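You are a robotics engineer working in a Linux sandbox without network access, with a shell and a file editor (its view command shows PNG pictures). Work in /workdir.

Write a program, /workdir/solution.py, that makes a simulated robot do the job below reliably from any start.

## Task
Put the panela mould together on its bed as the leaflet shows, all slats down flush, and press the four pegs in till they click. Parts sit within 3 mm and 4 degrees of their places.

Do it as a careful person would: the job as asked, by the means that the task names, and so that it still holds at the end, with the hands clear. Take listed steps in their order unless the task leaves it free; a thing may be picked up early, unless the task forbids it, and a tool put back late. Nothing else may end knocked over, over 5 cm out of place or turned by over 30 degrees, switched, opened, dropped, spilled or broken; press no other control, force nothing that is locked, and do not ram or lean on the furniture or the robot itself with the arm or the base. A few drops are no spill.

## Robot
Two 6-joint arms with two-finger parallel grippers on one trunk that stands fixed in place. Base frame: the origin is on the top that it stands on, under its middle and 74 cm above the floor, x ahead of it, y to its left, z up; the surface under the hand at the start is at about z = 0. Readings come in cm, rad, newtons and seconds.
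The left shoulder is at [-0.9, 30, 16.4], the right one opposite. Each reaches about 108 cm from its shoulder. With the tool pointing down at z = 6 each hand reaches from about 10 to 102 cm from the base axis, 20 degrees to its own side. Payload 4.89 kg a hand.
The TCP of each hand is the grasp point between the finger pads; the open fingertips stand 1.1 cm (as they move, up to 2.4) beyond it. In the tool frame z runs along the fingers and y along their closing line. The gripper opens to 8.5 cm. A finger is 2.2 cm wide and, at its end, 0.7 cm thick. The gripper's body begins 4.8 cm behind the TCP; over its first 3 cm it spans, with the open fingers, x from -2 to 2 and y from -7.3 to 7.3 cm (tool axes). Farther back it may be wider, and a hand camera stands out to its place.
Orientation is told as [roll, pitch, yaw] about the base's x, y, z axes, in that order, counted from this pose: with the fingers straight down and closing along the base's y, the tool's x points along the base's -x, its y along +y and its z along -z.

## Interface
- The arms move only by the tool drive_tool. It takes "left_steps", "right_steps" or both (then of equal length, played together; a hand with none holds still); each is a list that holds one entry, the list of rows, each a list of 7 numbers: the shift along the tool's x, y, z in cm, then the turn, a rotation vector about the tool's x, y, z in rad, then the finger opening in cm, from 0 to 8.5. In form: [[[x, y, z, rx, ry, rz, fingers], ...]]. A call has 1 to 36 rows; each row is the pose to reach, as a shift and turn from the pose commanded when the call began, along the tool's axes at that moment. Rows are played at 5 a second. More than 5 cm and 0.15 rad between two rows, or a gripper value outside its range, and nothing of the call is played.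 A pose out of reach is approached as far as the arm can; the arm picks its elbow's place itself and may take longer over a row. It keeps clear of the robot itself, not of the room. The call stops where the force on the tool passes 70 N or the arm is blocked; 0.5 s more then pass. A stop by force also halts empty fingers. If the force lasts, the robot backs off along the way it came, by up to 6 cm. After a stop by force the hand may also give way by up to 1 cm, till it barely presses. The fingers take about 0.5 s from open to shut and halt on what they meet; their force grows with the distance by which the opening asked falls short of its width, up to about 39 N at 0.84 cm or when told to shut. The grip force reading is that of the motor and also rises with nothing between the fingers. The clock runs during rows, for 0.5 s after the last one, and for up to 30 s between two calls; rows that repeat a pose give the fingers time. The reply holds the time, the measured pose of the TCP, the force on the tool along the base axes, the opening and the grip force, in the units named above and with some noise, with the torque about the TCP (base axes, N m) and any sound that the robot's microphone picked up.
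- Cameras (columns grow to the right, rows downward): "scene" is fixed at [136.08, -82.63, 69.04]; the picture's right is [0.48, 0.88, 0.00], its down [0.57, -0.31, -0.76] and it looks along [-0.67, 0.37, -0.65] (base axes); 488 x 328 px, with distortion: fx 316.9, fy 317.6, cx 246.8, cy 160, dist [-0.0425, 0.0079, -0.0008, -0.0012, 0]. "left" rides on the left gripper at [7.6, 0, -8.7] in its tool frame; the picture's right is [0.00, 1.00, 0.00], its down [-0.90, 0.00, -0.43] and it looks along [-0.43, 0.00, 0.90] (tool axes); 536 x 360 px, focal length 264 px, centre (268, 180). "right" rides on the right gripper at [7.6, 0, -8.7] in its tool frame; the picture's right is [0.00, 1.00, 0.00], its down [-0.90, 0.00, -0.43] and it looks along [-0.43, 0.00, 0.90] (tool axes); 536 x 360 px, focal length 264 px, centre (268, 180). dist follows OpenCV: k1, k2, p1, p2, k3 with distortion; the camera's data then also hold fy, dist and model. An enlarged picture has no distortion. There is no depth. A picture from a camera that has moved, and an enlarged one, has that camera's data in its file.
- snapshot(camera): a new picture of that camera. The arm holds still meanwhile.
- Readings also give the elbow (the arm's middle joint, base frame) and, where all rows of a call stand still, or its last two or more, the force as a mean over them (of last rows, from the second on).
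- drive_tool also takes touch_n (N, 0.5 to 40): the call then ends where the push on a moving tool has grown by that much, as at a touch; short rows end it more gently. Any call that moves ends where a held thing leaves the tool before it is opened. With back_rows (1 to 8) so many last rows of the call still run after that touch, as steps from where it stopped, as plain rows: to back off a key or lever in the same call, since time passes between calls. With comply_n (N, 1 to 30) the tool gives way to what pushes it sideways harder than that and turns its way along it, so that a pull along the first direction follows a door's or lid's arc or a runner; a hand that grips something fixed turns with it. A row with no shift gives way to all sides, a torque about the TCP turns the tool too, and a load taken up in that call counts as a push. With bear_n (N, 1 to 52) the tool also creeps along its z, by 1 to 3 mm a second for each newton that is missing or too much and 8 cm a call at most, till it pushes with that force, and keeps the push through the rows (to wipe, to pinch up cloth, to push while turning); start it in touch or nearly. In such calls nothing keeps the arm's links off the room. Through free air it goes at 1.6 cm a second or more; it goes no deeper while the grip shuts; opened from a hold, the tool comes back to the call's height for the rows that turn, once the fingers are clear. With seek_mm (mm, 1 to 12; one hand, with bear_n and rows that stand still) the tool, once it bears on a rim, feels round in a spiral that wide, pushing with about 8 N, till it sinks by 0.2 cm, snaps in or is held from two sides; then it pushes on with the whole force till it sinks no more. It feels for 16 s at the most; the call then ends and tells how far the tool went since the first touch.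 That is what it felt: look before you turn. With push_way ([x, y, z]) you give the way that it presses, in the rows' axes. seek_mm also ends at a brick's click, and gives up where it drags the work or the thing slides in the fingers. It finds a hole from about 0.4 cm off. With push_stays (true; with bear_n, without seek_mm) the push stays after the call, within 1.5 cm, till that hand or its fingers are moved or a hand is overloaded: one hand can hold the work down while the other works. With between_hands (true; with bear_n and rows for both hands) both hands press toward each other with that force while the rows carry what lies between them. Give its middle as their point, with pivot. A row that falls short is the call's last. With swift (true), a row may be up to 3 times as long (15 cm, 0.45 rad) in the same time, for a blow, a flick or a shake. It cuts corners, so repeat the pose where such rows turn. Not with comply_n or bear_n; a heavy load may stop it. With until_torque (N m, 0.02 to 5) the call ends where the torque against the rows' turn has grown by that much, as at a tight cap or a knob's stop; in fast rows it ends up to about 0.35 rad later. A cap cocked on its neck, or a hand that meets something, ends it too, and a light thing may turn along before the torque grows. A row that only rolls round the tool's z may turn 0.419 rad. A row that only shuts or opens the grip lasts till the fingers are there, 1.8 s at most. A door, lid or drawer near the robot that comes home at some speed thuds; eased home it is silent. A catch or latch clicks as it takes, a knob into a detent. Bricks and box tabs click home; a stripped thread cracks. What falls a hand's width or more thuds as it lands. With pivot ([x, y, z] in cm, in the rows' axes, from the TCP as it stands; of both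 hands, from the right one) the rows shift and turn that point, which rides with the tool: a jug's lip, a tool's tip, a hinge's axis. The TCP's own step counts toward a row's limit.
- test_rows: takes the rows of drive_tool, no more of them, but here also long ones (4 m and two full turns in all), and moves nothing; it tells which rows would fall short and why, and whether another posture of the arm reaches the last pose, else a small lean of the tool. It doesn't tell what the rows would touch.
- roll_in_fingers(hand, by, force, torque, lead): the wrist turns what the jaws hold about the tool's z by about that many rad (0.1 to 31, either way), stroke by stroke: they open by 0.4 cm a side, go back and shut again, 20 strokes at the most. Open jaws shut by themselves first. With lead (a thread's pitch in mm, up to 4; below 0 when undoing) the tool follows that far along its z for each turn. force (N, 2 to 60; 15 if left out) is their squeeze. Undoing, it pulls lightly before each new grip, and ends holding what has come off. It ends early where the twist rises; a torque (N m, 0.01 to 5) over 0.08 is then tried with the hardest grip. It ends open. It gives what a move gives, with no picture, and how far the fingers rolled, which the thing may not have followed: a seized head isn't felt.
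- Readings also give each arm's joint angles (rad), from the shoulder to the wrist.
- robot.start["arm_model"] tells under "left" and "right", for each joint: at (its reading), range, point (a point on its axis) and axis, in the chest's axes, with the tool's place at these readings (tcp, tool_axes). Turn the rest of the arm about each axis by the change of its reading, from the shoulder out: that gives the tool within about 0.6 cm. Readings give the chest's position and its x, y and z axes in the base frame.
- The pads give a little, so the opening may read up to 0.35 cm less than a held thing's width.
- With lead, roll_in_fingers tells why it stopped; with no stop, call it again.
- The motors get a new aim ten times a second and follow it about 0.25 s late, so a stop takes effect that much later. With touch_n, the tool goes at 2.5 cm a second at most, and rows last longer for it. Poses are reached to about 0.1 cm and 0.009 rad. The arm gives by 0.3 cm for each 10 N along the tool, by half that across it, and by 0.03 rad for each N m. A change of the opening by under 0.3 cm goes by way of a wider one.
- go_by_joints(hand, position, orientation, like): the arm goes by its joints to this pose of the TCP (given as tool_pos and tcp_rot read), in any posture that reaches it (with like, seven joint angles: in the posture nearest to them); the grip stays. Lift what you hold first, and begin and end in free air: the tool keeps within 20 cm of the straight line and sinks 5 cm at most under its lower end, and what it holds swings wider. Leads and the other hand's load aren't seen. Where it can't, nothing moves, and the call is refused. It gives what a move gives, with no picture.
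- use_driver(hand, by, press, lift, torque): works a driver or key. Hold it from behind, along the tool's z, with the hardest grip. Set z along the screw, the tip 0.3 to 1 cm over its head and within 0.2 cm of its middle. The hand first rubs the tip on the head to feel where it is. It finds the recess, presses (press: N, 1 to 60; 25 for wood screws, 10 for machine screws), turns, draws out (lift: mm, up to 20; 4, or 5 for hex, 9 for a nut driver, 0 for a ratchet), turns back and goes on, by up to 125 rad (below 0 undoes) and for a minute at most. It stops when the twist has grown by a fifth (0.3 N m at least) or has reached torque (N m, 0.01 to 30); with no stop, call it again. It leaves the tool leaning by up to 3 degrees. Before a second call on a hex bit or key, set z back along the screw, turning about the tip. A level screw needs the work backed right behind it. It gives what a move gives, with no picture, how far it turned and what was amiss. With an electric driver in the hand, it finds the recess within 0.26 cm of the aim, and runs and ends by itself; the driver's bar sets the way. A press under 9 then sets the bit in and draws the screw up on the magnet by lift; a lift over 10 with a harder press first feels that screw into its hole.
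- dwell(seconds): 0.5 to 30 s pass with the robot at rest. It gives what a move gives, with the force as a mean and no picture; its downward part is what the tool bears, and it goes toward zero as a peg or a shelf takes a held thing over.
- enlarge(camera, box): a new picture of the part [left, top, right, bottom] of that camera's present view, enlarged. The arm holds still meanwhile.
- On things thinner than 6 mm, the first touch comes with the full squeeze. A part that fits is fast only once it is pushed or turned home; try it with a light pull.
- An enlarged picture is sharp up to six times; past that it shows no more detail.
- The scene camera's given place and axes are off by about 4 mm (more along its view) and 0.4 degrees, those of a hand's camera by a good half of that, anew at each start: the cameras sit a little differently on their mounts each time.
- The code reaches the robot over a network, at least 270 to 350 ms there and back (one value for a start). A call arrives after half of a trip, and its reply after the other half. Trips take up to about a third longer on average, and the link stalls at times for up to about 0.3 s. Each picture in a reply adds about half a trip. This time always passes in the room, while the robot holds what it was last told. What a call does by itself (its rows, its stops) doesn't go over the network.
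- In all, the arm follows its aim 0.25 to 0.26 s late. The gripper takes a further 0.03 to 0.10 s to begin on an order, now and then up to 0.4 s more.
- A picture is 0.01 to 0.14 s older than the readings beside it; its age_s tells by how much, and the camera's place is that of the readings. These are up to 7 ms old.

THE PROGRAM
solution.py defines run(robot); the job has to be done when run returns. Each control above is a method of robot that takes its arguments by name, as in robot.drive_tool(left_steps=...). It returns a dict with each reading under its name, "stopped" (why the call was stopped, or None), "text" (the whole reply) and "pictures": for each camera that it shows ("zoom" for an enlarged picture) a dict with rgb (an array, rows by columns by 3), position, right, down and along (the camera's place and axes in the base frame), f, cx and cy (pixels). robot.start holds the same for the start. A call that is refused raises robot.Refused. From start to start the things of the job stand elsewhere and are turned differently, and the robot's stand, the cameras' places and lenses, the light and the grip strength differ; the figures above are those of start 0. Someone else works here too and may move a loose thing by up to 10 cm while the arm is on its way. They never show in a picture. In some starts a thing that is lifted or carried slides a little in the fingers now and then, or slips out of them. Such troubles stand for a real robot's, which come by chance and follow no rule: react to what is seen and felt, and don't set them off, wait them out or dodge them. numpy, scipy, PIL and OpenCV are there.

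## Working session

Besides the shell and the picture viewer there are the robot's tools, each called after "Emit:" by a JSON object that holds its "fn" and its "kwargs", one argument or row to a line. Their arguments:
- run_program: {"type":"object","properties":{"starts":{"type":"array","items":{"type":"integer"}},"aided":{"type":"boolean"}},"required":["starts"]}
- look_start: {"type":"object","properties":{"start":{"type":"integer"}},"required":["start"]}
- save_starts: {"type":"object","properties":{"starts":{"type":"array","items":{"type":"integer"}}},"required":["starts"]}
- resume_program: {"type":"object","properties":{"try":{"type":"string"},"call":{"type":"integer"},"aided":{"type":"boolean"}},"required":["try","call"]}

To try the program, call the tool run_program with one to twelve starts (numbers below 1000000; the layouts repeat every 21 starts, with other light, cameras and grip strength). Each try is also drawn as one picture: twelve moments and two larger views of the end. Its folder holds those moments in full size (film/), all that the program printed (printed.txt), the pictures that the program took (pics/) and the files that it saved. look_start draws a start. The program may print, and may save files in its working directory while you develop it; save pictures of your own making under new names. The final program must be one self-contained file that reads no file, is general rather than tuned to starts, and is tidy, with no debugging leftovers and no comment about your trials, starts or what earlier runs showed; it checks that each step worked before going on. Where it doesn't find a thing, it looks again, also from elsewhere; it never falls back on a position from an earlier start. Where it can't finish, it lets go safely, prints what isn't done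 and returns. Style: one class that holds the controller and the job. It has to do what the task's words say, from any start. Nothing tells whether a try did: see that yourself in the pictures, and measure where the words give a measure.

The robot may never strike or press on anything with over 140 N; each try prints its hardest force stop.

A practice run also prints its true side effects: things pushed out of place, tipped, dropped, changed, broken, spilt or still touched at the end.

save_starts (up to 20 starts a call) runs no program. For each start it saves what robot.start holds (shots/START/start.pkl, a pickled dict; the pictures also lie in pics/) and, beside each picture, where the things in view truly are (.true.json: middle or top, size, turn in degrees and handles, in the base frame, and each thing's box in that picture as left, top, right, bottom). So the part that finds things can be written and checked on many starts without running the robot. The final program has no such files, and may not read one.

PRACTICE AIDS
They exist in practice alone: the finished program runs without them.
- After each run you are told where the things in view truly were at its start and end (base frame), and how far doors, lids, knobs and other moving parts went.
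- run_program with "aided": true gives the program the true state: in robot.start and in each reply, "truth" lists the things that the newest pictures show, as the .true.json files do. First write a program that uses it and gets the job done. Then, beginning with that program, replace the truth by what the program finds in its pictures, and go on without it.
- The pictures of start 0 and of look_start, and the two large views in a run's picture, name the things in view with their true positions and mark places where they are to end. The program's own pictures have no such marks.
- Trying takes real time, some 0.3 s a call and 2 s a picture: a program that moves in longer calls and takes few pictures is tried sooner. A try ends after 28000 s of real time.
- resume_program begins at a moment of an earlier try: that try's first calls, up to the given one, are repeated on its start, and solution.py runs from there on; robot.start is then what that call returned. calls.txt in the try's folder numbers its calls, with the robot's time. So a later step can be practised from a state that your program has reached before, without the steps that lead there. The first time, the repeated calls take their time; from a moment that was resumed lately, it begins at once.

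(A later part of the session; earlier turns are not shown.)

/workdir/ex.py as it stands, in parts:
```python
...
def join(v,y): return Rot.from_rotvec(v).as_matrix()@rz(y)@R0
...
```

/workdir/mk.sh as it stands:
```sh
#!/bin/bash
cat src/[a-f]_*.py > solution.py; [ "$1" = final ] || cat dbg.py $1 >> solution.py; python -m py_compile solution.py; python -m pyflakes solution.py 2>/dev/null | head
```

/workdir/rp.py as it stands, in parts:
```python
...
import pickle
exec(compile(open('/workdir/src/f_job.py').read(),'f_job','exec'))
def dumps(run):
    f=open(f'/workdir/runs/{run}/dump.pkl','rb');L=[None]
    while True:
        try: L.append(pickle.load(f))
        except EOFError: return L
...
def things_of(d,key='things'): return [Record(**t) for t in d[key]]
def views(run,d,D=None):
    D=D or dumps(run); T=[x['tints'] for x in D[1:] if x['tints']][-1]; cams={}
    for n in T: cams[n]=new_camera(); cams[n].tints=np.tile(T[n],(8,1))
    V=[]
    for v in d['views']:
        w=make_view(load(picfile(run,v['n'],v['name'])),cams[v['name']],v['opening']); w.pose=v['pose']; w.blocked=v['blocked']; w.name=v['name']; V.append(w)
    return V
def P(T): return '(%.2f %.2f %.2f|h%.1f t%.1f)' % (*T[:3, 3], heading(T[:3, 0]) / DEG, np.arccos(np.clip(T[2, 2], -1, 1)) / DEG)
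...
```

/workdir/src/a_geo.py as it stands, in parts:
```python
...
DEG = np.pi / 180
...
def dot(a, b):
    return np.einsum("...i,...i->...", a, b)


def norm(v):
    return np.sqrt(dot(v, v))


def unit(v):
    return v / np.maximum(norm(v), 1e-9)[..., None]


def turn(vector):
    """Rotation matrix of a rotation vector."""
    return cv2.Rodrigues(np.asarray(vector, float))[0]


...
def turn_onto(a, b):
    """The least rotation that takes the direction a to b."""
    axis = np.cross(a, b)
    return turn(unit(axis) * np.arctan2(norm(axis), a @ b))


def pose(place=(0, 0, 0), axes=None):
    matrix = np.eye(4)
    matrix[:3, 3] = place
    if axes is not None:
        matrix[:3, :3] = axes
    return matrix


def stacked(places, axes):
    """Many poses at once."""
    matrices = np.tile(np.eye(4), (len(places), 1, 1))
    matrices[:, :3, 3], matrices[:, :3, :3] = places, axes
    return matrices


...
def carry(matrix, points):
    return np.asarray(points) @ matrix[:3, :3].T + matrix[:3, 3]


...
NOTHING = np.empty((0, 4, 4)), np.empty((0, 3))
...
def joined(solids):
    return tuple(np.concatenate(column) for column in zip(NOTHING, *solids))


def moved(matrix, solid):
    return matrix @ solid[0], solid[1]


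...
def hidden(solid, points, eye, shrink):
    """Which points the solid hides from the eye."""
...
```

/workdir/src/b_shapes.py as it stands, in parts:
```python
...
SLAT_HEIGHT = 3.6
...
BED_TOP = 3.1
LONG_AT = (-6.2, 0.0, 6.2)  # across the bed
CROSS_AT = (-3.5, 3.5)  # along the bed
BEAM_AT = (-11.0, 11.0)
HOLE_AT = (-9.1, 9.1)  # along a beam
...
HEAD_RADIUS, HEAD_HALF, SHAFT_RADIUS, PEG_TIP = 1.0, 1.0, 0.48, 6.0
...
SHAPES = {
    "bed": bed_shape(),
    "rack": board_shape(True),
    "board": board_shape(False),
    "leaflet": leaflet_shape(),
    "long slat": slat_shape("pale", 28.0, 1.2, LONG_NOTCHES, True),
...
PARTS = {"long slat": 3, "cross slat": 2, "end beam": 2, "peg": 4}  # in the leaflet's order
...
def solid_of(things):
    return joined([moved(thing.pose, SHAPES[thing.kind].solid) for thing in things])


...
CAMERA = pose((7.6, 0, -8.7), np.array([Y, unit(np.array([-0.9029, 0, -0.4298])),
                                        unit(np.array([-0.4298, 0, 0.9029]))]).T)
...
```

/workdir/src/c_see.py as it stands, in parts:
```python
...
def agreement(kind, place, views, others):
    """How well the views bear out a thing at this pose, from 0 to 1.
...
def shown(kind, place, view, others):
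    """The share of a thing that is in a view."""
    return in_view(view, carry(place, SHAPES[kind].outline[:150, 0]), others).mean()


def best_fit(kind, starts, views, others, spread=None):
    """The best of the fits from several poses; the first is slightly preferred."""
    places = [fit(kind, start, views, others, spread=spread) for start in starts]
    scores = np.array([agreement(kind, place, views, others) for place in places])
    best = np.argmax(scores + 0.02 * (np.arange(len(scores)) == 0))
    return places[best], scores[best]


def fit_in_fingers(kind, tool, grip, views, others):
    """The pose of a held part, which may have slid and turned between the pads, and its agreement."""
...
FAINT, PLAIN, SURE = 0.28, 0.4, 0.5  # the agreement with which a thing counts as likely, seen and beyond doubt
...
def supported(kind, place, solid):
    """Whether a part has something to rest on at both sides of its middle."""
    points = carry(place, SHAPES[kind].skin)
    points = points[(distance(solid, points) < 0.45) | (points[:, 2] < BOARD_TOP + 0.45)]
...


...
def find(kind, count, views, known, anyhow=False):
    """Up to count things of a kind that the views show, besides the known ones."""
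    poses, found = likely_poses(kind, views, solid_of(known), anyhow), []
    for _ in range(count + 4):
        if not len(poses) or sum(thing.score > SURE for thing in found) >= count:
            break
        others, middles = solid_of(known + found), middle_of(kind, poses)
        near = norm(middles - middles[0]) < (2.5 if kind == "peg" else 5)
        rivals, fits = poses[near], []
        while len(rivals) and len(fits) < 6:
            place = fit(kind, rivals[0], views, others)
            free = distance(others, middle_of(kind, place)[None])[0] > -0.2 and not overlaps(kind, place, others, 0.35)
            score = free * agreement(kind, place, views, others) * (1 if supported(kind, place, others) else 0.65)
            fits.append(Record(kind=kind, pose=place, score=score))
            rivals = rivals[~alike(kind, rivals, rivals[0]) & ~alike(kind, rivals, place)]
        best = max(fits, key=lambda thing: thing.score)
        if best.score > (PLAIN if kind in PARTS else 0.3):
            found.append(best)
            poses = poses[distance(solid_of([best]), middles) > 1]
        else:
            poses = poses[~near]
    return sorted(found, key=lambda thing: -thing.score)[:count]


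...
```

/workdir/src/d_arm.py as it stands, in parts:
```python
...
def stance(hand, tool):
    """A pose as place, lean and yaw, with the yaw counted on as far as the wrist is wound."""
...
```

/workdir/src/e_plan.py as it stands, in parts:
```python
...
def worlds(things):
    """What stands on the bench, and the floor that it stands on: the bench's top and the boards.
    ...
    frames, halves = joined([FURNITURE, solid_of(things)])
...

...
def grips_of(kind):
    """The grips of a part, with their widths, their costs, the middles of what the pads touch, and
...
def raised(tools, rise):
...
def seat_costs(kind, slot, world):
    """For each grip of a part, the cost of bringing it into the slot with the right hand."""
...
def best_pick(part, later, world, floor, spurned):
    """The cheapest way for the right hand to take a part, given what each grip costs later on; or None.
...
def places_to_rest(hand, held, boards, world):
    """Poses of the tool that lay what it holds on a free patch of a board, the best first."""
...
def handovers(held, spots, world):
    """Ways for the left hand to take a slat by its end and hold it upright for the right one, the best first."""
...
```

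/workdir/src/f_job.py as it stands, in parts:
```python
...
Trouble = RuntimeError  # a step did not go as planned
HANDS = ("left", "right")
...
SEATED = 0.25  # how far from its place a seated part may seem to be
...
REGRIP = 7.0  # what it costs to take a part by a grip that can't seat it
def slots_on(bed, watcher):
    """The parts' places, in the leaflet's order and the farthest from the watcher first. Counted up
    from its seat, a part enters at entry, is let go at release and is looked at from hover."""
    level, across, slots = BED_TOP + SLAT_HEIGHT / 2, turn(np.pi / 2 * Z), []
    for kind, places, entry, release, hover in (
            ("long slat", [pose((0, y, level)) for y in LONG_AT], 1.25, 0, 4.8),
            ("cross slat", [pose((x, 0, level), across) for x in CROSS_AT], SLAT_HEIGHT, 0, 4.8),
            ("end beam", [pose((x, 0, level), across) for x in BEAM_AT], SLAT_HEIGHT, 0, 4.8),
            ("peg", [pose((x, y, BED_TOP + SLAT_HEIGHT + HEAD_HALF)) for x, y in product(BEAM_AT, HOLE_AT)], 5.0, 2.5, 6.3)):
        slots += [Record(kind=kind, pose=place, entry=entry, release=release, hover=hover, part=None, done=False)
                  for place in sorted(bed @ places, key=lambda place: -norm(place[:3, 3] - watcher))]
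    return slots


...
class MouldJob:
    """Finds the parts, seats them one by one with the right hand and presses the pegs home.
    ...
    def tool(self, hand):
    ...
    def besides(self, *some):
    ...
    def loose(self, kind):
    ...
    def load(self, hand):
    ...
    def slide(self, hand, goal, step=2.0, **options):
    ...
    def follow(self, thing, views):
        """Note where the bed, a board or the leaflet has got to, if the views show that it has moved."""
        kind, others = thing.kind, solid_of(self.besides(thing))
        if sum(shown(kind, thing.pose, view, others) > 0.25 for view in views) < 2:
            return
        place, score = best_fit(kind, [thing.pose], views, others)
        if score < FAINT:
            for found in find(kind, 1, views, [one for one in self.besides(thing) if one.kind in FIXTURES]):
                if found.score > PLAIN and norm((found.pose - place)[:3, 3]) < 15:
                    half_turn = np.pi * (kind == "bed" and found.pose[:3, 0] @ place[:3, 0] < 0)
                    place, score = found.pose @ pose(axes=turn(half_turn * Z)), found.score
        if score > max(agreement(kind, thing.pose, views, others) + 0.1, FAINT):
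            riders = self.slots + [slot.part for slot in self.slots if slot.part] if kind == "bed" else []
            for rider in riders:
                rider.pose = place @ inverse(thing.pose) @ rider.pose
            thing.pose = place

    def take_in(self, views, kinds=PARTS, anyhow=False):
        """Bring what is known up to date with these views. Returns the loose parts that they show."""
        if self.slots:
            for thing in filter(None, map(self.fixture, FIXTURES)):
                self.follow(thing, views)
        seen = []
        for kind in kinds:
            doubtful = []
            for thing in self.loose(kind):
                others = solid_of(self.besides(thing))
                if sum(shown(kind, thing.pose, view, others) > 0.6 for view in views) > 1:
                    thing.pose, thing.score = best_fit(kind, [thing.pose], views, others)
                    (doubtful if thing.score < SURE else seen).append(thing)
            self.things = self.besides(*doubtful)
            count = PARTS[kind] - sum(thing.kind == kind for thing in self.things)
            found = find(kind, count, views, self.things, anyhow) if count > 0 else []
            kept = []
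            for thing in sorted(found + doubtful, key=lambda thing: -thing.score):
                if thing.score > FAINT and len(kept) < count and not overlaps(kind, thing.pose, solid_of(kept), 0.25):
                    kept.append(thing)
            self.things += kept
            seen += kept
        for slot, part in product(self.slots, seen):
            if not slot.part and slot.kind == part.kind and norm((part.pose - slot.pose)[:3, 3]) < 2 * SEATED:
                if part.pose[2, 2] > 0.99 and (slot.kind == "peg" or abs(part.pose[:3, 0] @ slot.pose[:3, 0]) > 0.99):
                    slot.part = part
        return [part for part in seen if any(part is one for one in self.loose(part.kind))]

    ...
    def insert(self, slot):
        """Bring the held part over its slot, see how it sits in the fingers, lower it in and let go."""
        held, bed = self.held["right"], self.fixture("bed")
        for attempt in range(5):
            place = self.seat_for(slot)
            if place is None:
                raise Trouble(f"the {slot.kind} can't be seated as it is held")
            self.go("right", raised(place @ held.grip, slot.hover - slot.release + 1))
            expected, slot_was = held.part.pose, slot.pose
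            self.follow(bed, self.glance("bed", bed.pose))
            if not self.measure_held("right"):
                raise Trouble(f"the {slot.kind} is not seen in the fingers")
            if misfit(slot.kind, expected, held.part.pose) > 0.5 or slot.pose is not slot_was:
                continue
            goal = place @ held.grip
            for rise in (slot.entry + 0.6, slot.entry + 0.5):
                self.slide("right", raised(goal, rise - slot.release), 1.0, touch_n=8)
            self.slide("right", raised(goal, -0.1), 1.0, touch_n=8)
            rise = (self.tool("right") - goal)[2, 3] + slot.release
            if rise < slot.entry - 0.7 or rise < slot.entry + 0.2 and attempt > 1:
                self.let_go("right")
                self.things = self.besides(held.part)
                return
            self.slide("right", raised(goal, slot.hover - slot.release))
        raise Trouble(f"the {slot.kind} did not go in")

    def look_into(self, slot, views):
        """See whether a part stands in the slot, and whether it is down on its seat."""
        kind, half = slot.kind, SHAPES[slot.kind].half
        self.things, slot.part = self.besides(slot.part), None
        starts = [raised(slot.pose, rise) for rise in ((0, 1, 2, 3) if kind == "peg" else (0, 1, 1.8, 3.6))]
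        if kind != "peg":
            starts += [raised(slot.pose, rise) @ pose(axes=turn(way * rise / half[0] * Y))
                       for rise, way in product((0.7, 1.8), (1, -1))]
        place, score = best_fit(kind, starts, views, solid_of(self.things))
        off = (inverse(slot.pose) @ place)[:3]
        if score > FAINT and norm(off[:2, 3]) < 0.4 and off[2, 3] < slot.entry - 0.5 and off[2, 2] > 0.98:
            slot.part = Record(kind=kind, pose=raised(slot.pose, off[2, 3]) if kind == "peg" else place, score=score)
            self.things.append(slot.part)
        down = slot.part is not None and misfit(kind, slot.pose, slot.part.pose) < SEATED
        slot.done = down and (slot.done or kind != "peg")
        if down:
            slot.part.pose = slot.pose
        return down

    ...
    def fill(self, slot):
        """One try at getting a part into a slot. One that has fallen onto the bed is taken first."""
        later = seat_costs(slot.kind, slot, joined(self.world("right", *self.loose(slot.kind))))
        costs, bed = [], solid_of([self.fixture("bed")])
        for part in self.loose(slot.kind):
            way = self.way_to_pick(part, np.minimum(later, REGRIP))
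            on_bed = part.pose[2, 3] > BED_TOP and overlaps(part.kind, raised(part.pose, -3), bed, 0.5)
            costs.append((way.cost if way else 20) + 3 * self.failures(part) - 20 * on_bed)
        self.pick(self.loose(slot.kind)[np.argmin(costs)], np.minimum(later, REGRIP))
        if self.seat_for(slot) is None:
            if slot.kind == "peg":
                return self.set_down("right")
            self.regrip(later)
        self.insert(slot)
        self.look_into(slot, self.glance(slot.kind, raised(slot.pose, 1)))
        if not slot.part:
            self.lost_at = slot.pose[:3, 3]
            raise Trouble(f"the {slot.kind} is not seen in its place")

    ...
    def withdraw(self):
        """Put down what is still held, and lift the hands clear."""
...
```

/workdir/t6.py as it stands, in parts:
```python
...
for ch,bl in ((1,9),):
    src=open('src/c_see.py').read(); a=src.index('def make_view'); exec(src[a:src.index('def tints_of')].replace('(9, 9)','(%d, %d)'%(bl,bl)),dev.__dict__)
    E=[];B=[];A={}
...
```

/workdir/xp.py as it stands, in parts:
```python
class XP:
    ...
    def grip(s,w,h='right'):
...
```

```bash
cd /workdir && cp -r src src_bak2 && python - <<'E'
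import re
def sub(f,a,b):
    s=open(f).read(); assert s.count(a)==1,(f,a,s.count(a)); open(f,'w').write(s.replace(a,b))
J='src/f_job.py'
sub(J,'''    """The parts' places, in the leaflet's order and the farthest from the watcher first. Counted up
    from its seat, a part enters at entry, is let go at release and is looked at from hover."""
    level, across, slots = BED_TOP + SLAT_HEIGHT / 2, turn(np.pi / 2 * Z), []
    for kind, places, entry, release, hover in (
            ("long slat", [pose((0, y, level)) for y in LONG_AT], 1.25, 0, 4.8),
            ("cross slat", [pose((x, 0, level), across) for x in CROSS_AT], SLAT_HEIGHT, 0, 4.8),
            ("end beam", [pose((x, 0, level), across) for x in BEAM_AT], SLAT_HEIGHT, 0, 4.8),
            ("peg", [pose((x, y, BED_TOP + SLAT_HEIGHT + HEAD_HALF)) for x, y in product(BEAM_AT, HOLE_AT)], 5.0, 2.5, 6.3)):
        slots += [Record(kind=kind, pose=place, entry=entry, release=release, hover=hover, part=None, done=False)
''','''    """The parts' places, in the leaflet's order and the farthest from the watcher first. Counted up
    from its seat, a part is looked at from hover, may catch on each of the rims and is let go at release."""
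    level, across, slots = BED_TOP + SLAT_HEIGHT / 2, turn(np.pi / 2 * Z), []
    heads, notches = BED_TOP + SLAT_HEIGHT + HEAD_HALF, (SLAT_HEIGHT, SLAT_HEIGHT / 2)
    for kind, places, hover, rims, release in (
            ("long slat", [pose((0, y, level)) for y in LONG_AT], 4.8, (1.25,), 0),
            ("cross slat", [pose((x, 0, level), across) for x in CROSS_AT], 4.8, notches, 0),
            ("end beam", [pose((x, 0, level), across) for x in BEAM_AT], 4.8, notches, 0),
            ("peg", [pose((x, y, heads)) for x, y in product(BEAM_AT, HOLE_AT)], 6.3, (5.0,), 2.5)):
        slots += [Record(kind=kind, pose=place, hover=hover, rims=rims, release=release, part=None, done=False)
''')
sub(J,'''            for rise in (slot.entry + 0.6, slot.entry + 0.5):
                self.slide("right", raised(goal, rise - slot.release), 1.0, touch_n=8)
            self.slide("right", raised(goal, -0.1), 1.0, touch_n=8)
            rise = (self.tool("right") - goal)[2, 3] + slot.release
            if rise < slot.entry - 0.7 or rise < slot.entry + 0.2 and attempt > 1:
''','''            for rise in [rim + above for rim, above in product(slot.rims, (0.6, 0.5))] + [slot.release - 0.1]:
                if not self.slide("right", raised(goal, rise - slot.release), 1.0, touch_n=8):
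                    break
            rise = (self.tool("right") - goal)[2, 3] + slot.release
            if rise < slot.rims[-1] + (0.2 if attempt > 2 else -0.7):
''')
sub(J,'''        raise Trouble(f"the {slot.kind} did not go in")''','''        self.lost_at = slot.pose[:3, 3]
        raise Trouble(f"the {slot.kind} did not go in")''')
sub(J,'''        if score > FAINT and norm(off[:2, 3]) < 0.4 and off[2, 3] < slot.entry - 0.5 and off[2, 2] > 0.98:
''','''        upright = off[2, 2] > 0.98 and abs(off[2, 1]) < 0.1
        if score > PLAIN and upright and norm(off[:2, 3]) < 0.4 and off[2, 3] < slot.rims[0] - 0.5:
''')
sub(J,'''        seen = []
        for kind in kinds:
            doubtful = []
            for thing in self.loose(kind):
                others = solid_of(self.besides(thing))
                if sum(shown(kind, thing.pose, view, others) > 0.6 for view in views) > 1:
                    thing.pose, thing.score = best_fit(kind, [thing.pose], views, others)
                    (doubtful if thing.score < SURE else seen).append(thing)
            self.things = self.besides(*doubtful)
''','''        seen = []
        for kind in kinds:
            for thing in self.loose(kind):
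                others = solid_of(self.besides(thing))
                if shown_twice(kind, thing.pose, views, others, 0.6):
                    thing.pose, thing.score = best_fit(kind, [thing.pose], views, others)
                    seen.append(thing)
            doubtful = [thing for thing in self.loose(kind) if thing.score < SURE]
            self.things = self.besides(*doubtful)
''')
sub(J,'''            seen += kept
''','''            seen += found
        seen = [part for part in seen if any(part is one for one in self.loose(part.kind))]
''')
sub(J,'''        if sum(shown(kind, thing.pose, view, others) > 0.25 for view in views) < 2:
''','''        if not shown_twice(kind, thing.pose, views, others, 0.25):
''')
C='src/c_see.py'
sub(C,'''def best_fit(''','''def shown_twice(kind, place, views, others, share):
    """Whether two views show that share of a thing, so that its distance is known."""
    return sum(shown(kind, place, view, others) > share for view in views) > 1


def best_fit(''')
sub(C,'''            score = free * agreement(kind, place, views, others) * (1 if supported(kind, place, others) else 0.65)
            fits.append(Record(kind=kind, pose=place, score=score))
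''','''            score = free * agreement(kind, place, views, others)
            if kind in PARTS and not (supported(kind, place, others) and shown_twice(kind, place, views, others, 0.3)):
                score *= 0.65
            fits.append(Record(kind=kind, pose=place, score=score))
''')
E
grep -n "entry" src/*.py; sed -n '/def take_in/,/def survey/p' src/f_job.py
```

```text
    def take_in(self, views, kinds=PARTS, anyhow=False):
        """Bring what is known up to date with these views. Returns the loose parts that they show."""
        if self.slots:
            for thing in filter(None, map(self.fixture, FIXTURES)):
                self.follow(thing, views)
        seen = []
        for kind in kinds:
            for thing in self.loose(kind):
                others = solid_of(self.besides(thing))
                if shown_twice(kind, thing.pose, views, others, 0.6):
                    thing.pose, thing.score = best_fit(kind, [thing.pose], views, others)
                    seen.append(thing)
            doubtful = [thing for thing in self.loose(kind) if thing.score < SURE]
            self.things = self.besides(*doubtful)
            count = PARTS[kind] - sum(thing.kind == kind for thing in self.things)
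            found = find(kind, count, views, self.things, anyhow) if count > 0 else []
            kept = []
            for thing in sorted(found + doubtful, key=lambda thing: -thing.score):
                if thing.score > FAINT and len(kept) < count and not overlaps(kind, thing.pose, solid_of(kept), 0.25):
                    kept.append(thing)
            self.things += kept
            seen += found
        seen = [part for part in seen if any(part is one for one in self.loose(part.kind))]
        for slot, part in product(self.slots, seen):
            if not slot.part and slot.kind == part.kind and norm((part.pose - slot.pose)[:3, 3]) < 2 * SEATED:
                if part.pose[2, 2] > 0.99 and (slot.kind == "peg" or abs(part.pose[:3, 0] @ slot.pose[:3, 0]) > 0.99):
                    slot.part = part
        return [part for part in seen if any(part is one for one in self.loose(part.kind))]

    def survey(self):
```

```bash
cd /workdir && cat > ed.py <<'E'
def sub(f,a,b):
    f='/workdir/src/'+{'a':'a_geo','b':'b_shapes','c':'c_see','d':'d_arm','e':'e_plan','f':'f_job'}[f]+'.py'
    s=open(f).read(); assert s.count(a)==1,(f,a,s.count(a)); open(f,'w').write(s.replace(a,b))
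E
python - <<'E'
from ed import sub
sub('f','''        seen = [part for part in seen if any(part is one for one in self.loose(part.kind))]
        for slot, part in product(self.slots, seen):
            if not slot.part and slot.kind == part.kind and norm((part.pose - slot.pose)[:3, 3]) < 2 * SEATED:
                if part.pose[2, 2] > 0.99 and (slot.kind == "peg" or abs(part.pose[:3, 0] @ slot.pose[:3, 0]) > 0.99):
                    slot.part = part
        return [part for part in seen if any(part is one for one in self.loose(part.kind))]
''','''        for slot in self.slots:
            slot.part = slot.part or next((part for part in self.loose(slot.kind) if sits_in(slot, part)), None)
        return [part for part in seen if among(part, self.loose(part.kind))]
''')
sub('f','''def samples_of(''','''def sits_in(slot, part):
    """Whether a part is all but down on a slot's seat."""
    in_line = part.kind == "peg" or abs(part.pose[:3, 0] @ slot.pose[:3, 0]) > 0.99
    return in_line and part.pose[2, 2] > 0.99 and norm((part.pose - slot.pose)[:3, 3]) < 2 * SEATED


def among(thing, things):
    return any(thing is one for one in things)


def samples_of(''')
sub('f','''if all(thing is not one for one in some)]''','''if not among(thing, some)]''')
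E
cat > q17.py <<'E'
from rp import *
import time
for run in sys.argv[1:]:
    D=dumps(run); out=[]
    j=MouldJob.__new__(MouldJob); j.slots=[]; j.held=dict.fromkeys(HANDS)
    V=views(run,D[2],D)
    for k,kinds in ((1,("end beam","cross slat")),(2,("long slat","peg"))):
        j.things=things_of(D[k],'before'); j.take_in(V,kinds)
        old=[t for t in things_of(D[k]) if t.kind in kinds]; new=[t for t in j.things if t.kind in kinds]
        for t in old:
            m=[n for n in new if n.kind==t.kind and norm((n.pose-t.pose)[:3,3])<1]
            if not m: out.append('lost %s%s%.2f'%(t.kind,P(t.pose),t.score))
            elif abs(m[0].score-t.score)>0.08: out.append('%s %.2f->%.2f'%(t.kind,t.score,m[0].score))
        for n in new:
            if not [t for t in old if n.kind==t.kind and norm((n.pose-t.pose)[:3,3])<1]: out.append('new %s%s%.2f'%(n.kind,P(n.pose),n.score))
    print(run,[sum(t.kind==k for t in j.things) for k in PARTS],out,flush=True)
E
ls runs | tail -18 | tr '\n' ' '; (python q17.py $(ls runs | grep ^017) > o1.txt 2>&1 &) ; python q17.py $(ls runs | grep ^019); sleep 20; cat o1.txt
```

```text
016_start5 017_start23 017_start27 017_start28 017_start29 017_start30 017_start31 017_start32 017_start33 018_start30 019_start34 019_start35 019_start37 019_start38 019_start39 019_start40 019_start41 019_start51 019_start34 [3, 2, 2, 4] []
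019_start35 [3, 2, 2, 4] []
019_start37 [3, 2, 2, 4] []
019_start38 [3, 2, 2, 4] []
019_start39 [3, 2, 2, 4] []
019_start40 [3, 2, 2, 4] []
019_start41 [3, 2, 2, 4] []
019_start51 [3, 2, 2, 4] []
017_start23 [3, 2, 2, 3] []
017_start27 [3, 2, 2, 4] []
017_start28 [3, 2, 2, 4] []
017_start29 [3, 2, 2, 4] []
017_start30 [3, 2, 2, 4] ['long slat 0.67->0.54']
017_start31 [3, 2, 2, 4] []
017_start32 [3, 2, 2, 3] []
017_start33 [3, 2, 2, 4] []
```

```bash
cd /workdir && cat > q18.py <<'E'
from rp import *
import time
run='019_start38';D=dumps(run)
V=views(run,D[28],D); T=[t for t in things_of(D[28]) if not (t.kind=='cross slat' and t.pose[0,3]>55)]
print('plain',find('cross slat',1,V,T,0))
part=find('cross slat',1,V,T,1)[0]
bed=[t for t in T if t.kind=='bed'][0]
slots=slots_on(bed.pose,np.array([20,20,30.]))
w,f=worlds(T)
later=seat_costs('cross slat',slots[3],joined([w,f]))
way=best_pick(part,np.minimum(later,REGRIP),w,f,[])
print(way.cost,P(way.tool),P(way.grip),way.width,way.opening)
E
python q18.py; ./mk.sh
```

```text
plain []
1.7467170517933925 (64.84 -42.40 7.70|h45.5 t150.4) (-2.84 0.00 1.80|h180.0 t180.0) 1.2 4.2
```

```bash
cd /workdir && ./mk.sh final && awk 'length>120{print FILENAME": "FNR": "length}' src/*.py; python - <<'E'
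import ast,re
s=open('solution.py').read(); t=ast.parse(s)
names=set()
for n in ast.walk(t):
    if isinstance(n,ast.FunctionDef): names.add(n.name)
for n in t.body:
    if isinstance(n,ast.Assign):
        for x in ast.walk(n.targets[0]):
            if isinstance(x,ast.Name): names.add(x.id)
print([n for n in names if len(re.findall(r'\b'+n+r'\b',s))<2])
E
wc solution.py
```

```text
src/c_see.py: 212: 121
src/c_see.py: 314: 122
src/e_plan.py: 100: 121
src/e_plan.py: 151: 121
src/e_plan.py: 377: 122
src/e_plan.py: 396: 126
src/f_job.py: 473: 123
src/f_job.py: 478: 131
['__init__']
  1984  12780 102886 solution.py
```

```bash
cd /workdir && python - <<'E'
from ed import sub
sub('c','''                row = np.concatenate([Z, np.cross(points[sunk.argmax()] - place[:3, 3], Z)])
                normal, pull = normal + np.outer(row, row) * 100 / reach ** 2, pull + row * sunk.max() * 100 / reach ** 2
''','''                row, weight = np.concatenate([Z, np.cross(points[sunk.argmax()] - place[:3, 3], Z)]), 100 / reach ** 2
                normal, pull = normal + np.outer(row, row) * weight, pull + row * sunk.max() * weight
''')
sub('c','''    return best_fit(kind, starts, views, others, effect * np.array([0.6, 0.06, 0.5, across, 0.1, across]) ** 2 @ effect.T)
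''','''    spread = np.array([0.6, 0.06, 0.5, across, 0.1, across])
    return best_fit(kind, starts, views, others, effect * spread ** 2 @ effect.T)
''')
sub('e','''        stops += [pose(place, axes) for axes in (here[:3, :3], turn_onto(here[:3, 2], -Z) @ here[:3, :3], there[:3, :3])]
''','''        plumb = turn_onto(here[:3, 2], -Z) @ here[:3, :3]
        stops += [pose(place, axes) for axes in (here[:3, :3], plumb, there[:3, :3])]
''')
sub('e','''    costs = cost + 3 * np.maximum(1 - count / enough, 0) + (dot(touched, across) / count) ** 2 + 0.1 * abs(middles[:, 0])
''','''    lopsided = dot(touched, across) / count
    costs = cost + 3 * np.maximum(1 - count / enough, 0) + lopsided ** 2 + 0.1 * abs(middles[:, 0])
''')
sub('e','''    rest, spot, yaw, drop = np.array(list(product(range(len(rests)), range(len(spots)), range(0, 360, 30), (1, 6, 15)))).T
    places = stacked(spots[spot] + (depths[rest] + drop / 10)[:, None] * Z,
                     Rotation.from_rotvec(yaw[:, None] * DEG * Z).as_matrix() @ rests[rest])
''','''    rest, spot, yaw, drop = combinations(range(len(rests)), range(len(spots)), range(0, 360, 30), (1, 6, 15)).T
    places = stacked(spots[spot] + (depths[rest] + drop / 10)[:, None] * Z, turns_about(Z, yaw * DEG) @ rests[rest])
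''')
sub('e','''    options = np.array(list(product(range(len(spots)), (16, 18, 21), range(0, 360, 15), (0, 90, 180, 270))))
    upright = stacked(spots[options[:, 0]] + options[:, 1:2] * Z, Rotation.from_rotvec(options[:, 2:3] * DEG * Z).as_matrix())
    offered = upright @ stacked(0 * options[:, :3], Rotation.from_rotvec(options[:, 3:] * DEG * X).as_matrix())
''','''    spot, height, yaw, roll = combinations(range(len(spots)), (16, 18, 21), range(0, 360, 15), (0, 90, 180, 270)).T
    upright = stacked(spots[spot] + height[:, None] * Z, turns_about(Z, yaw * DEG))
    offered = upright @ stacked(np.zeros((len(roll), 3)), turns_about(X, roll * DEG))
''')
sub('e','''0.2 * options[:, 1] + 0.3 * options[:, 0]''','''0.2 * height + 0.3 * spot''')
sub('a','''def turn_of(''','''def turns_about(axis, angles):
    return Rotation.from_rotvec(angles[:, None] * axis).as_matrix()


def turn_of(''')
sub('a','''def spaced(''','''def combinations(*choices):
    """All ways to take one of each of the choices, as rows."""
    return np.array(list(product(*choices)))


def spaced(''')
sub('f','''        costs += 0.3 * np.array([abs(stance("right", tool)[5] - stance("right", self.tool("right"))[5]) for tool in tools])
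        if slot.kind == "peg":
            eye, tips = (self.tool("left") @ CAMERA)[:3, 3], carry(raised(slot.pose, slot.hover), [-2 * Z, -5 * Z])
            costs += [2 * hidden(moved(raised(tool, slot.hover - slot.release), self.load("right")), tips + 1.2 * unit(
                eye - tips), eye, -0.3).mean() - 1.5 * abs(tool[:3, 1] @ unit(eye - tips[0])) for tool in tools]
        fit_for_it = np.isfinite(costs.min()) and held.grip[2, 2] < -0.3 and abs(held.width - 2 * SHAPES[slot.kind].half[1]) < 0.01
        return places[costs.argmin()] if fit_for_it else None
''','''        yaw = stance("right", self.tool("right"))[5]
        costs += [0.3 * abs(stance("right", tool)[5] - yaw) for tool in tools]
        if slot.kind == "peg":  # the left camera should see its shaft, and from the side that it can swing to
            eye, shaft = (self.tool("left") @ CAMERA)[:3, 3], carry(raised(slot.pose, slot.hover), [-2 * Z, -5 * Z])
            for i, tool in enumerate(raised(tools, slot.hover - slot.release)):
                covered = hidden(moved(tool, self.load("right")), shaft + 1.2 * unit(eye - shaft), eye, -0.3)
                costs[i] += 2 * covered.mean() - 1.5 * abs(tool[:3, 1] @ unit(eye - shaft[0]))
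        from_above = held.grip[2, 2] < -0.3 and np.isclose(held.width, 2 * SHAPES[slot.kind].half[1])
        return places[costs.argmin()] if from_above and np.isfinite(costs.min()) else None
''')
sub('f','''            print("The mould is together, with all slats flush and the four pegs pressed home.")
        except Trouble as trouble:
            left = [slot.kind for slot in self.slots if not slot.done] if self.slots else list(PARTS)
            print(f"Stopping: {trouble}. Not in place: {', '.join(left)}.")
        finally:
            self.withdraw()
''','''        except Trouble as trouble:
            print(f"Stopping: {trouble}.")
        finally:
            self.withdraw()
            missing = [slot.kind for slot in self.slots if not slot.done] if self.slots else list(PARTS)
            print(f"Not in place: {', '.join(missing)}." if missing else "All slats are flush and all pegs are home.")
''')
E
grep -n "np.array(list(product" src/*.py | cut -c1-170; grep -n "from_rotvec" src/*.py | cut -c1-190
```

```text
src/a_geo.py:22:CORNERS = np.array(list(product((-1.0, 1.0), repeat=3)))
src/a_geo.py:93:    return np.array(list(product(*choices)))
src/a_geo.py:152:        grid = np.array(list(product(*[spaced(-h, h, step) for h in half])))
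src/c_see.py:247:    turns = np.array(list(product(spaced(-0.026, 0.026, 0.001), repeat=2)))
src/c_see.py:303:    slides = np.array(list(product(spaced(-far, far, 0.3), spaced(-1.5, 1.5, 0.3), spaced(-0.5, 0.5, 0.035))))
src/e_plan.py:127:    options = np.array(list(product(aways, np.arange(0, 360, 20) * DEG, np.array([42, 54, 66, 78, 89]) * DEG)))
src/e_plan.py:180:            face = np.array(list(product(spaced(0.1 - x, x - 0.1, 0.25), [0], spaced(0.1 - height, height - 0.1, 0.2))))
src/e_plan.py:190:            face = np.array(list(product(spaced(0.1 - y, y - 0.1, 0.2), [0], spaced(0.1, z - 0.3, 0.2))))
src/a_geo.py:43:    return Rotation.from_rotvec(angles[:, None] * axis).as_matrix()
src/c_see.py:304:    poses = pads @ stacked(slides[:, :1] * X + slides[:, 1:2] * Z, Rotation.from_rotvec(slides[:, 2:] * Y).as_matrix())
src/c_see.py:359:        yield stacked(start, Rotation.from_rotvec(yaws[:, None] * Z).as_matrix())[share < 1.2] @ pose(-near, axes)
src/d_arm.py:64:    turns = Rotation.from_rotvec(stances[:, 3:] * (1, 1, 0)) * Rotation.from_rotvec(stances[:, 3:] * Z)
src/e_plan.py:282:    askew = Rotation.from_rotvec(tilts[t, None] * X).as_matrix()
```

```bash
cd /workdir && python - <<'E'
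from ed import sub
sub('f','# the left camera should see its shaft, and from the side that it can swing to','# the left camera should see its shaft, and how it has swung between the pads')
sub('a','np.array(list(product(*[spaced(-h, h, step) for h in half])))','combinations(*[spaced(-h, h, step) for h in half])')
sub('c','np.array(list(product(spaced(-0.026, 0.026, 0.001), repeat=2)))','combinations(*[spaced(-0.026, 0.026, 0.001)] * 2)')
sub('c','np.array(list(product(spaced(-far, far, 0.3), spaced(-1.5, 1.5, 0.3), spaced(-0.5, 0.5, 0.035))))','combinations(spaced(-far, far, 0.3), spaced(-1.5, 1.5, 0.3), spaced(-0.5, 0.5, 0.035))')
sub('e','np.array(list(product(aways, np.arange(0, 360, 20) * DEG, np.array([42, 54, 66, 78, 89]) * DEG)))','combinations(aways, np.arange(0, 360, 20) * DEG, np.array([42, 54, 66, 78, 89]) * DEG)')
sub('e','np.array(list(product(spaced(0.1 - x, x - 0.1, 0.25), [0], spaced(0.1 - height, height - 0.1, 0.2))))','combinations(spaced(0.1 - x, x - 0.1, 0.25), [0], spaced(0.1 - height, height - 0.1, 0.2))')
sub('e','np.array(list(product(spaced(0.1 - y, y - 0.1, 0.2), [0], spaced(0.1, z - 0.3, 0.2))))','combinations(spaced(0.1 - y, y - 0.1, 0.2), [0], spaced(0.1, z - 0.3, 0.2))')
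sub('c','Rotation.from_rotvec(slides[:, 2:] * Y).as_matrix()','turns_about(Y, slides[:, 2])')
sub('c','Rotation.from_rotvec(yaws[:, None] * Z).as_matrix()','turns_about(Z, yaws)')
sub('e','''    askew = Rotation.from_rotvec(tilts[t, None] * X).as_matrix()
''','''    askew = turns_about(X, tilts[t])
''')
E
awk 'length>120{print FILENAME": "FNR": "length}' src/*.py; ./mk.sh; cat > q19.py <<'E'
from rp import *
import time
run='019_start51';D=dumps(run)
T=things_of(D[2]); w,f=worlds(T)
part=[t for t in T if t.kind=='long slat'][0]
g=grips_of('long slat'); i=np.flatnonzero(g.widths>3)[40]
held=Record(part=part,grip=g.poses[i],width=g.widths[i])
t=time.time(); print(len(handovers(held,np.array([[45,-20,0.],[60,-40,0]]),joined([w,f]))), len(places_to_rest('right',held,[t for t in T if t.kind in('board','rack')],(w,f))))
k=[i for i,d in enumerate(D) if d and d['tag']=='held'][0]; d=D[k]
print(fit_in_fingers(d['kind'],d['tool'],d['grip'],views(run,d,D),NOTHING)[1])
print(find('cross slat',2,views(run,D[2],D),[t for t in T if t.kind!='cross slat'])[0].score)
E
python q19.py
```

```text
16 66
0.7327203947995276
0.6847496503987963
```

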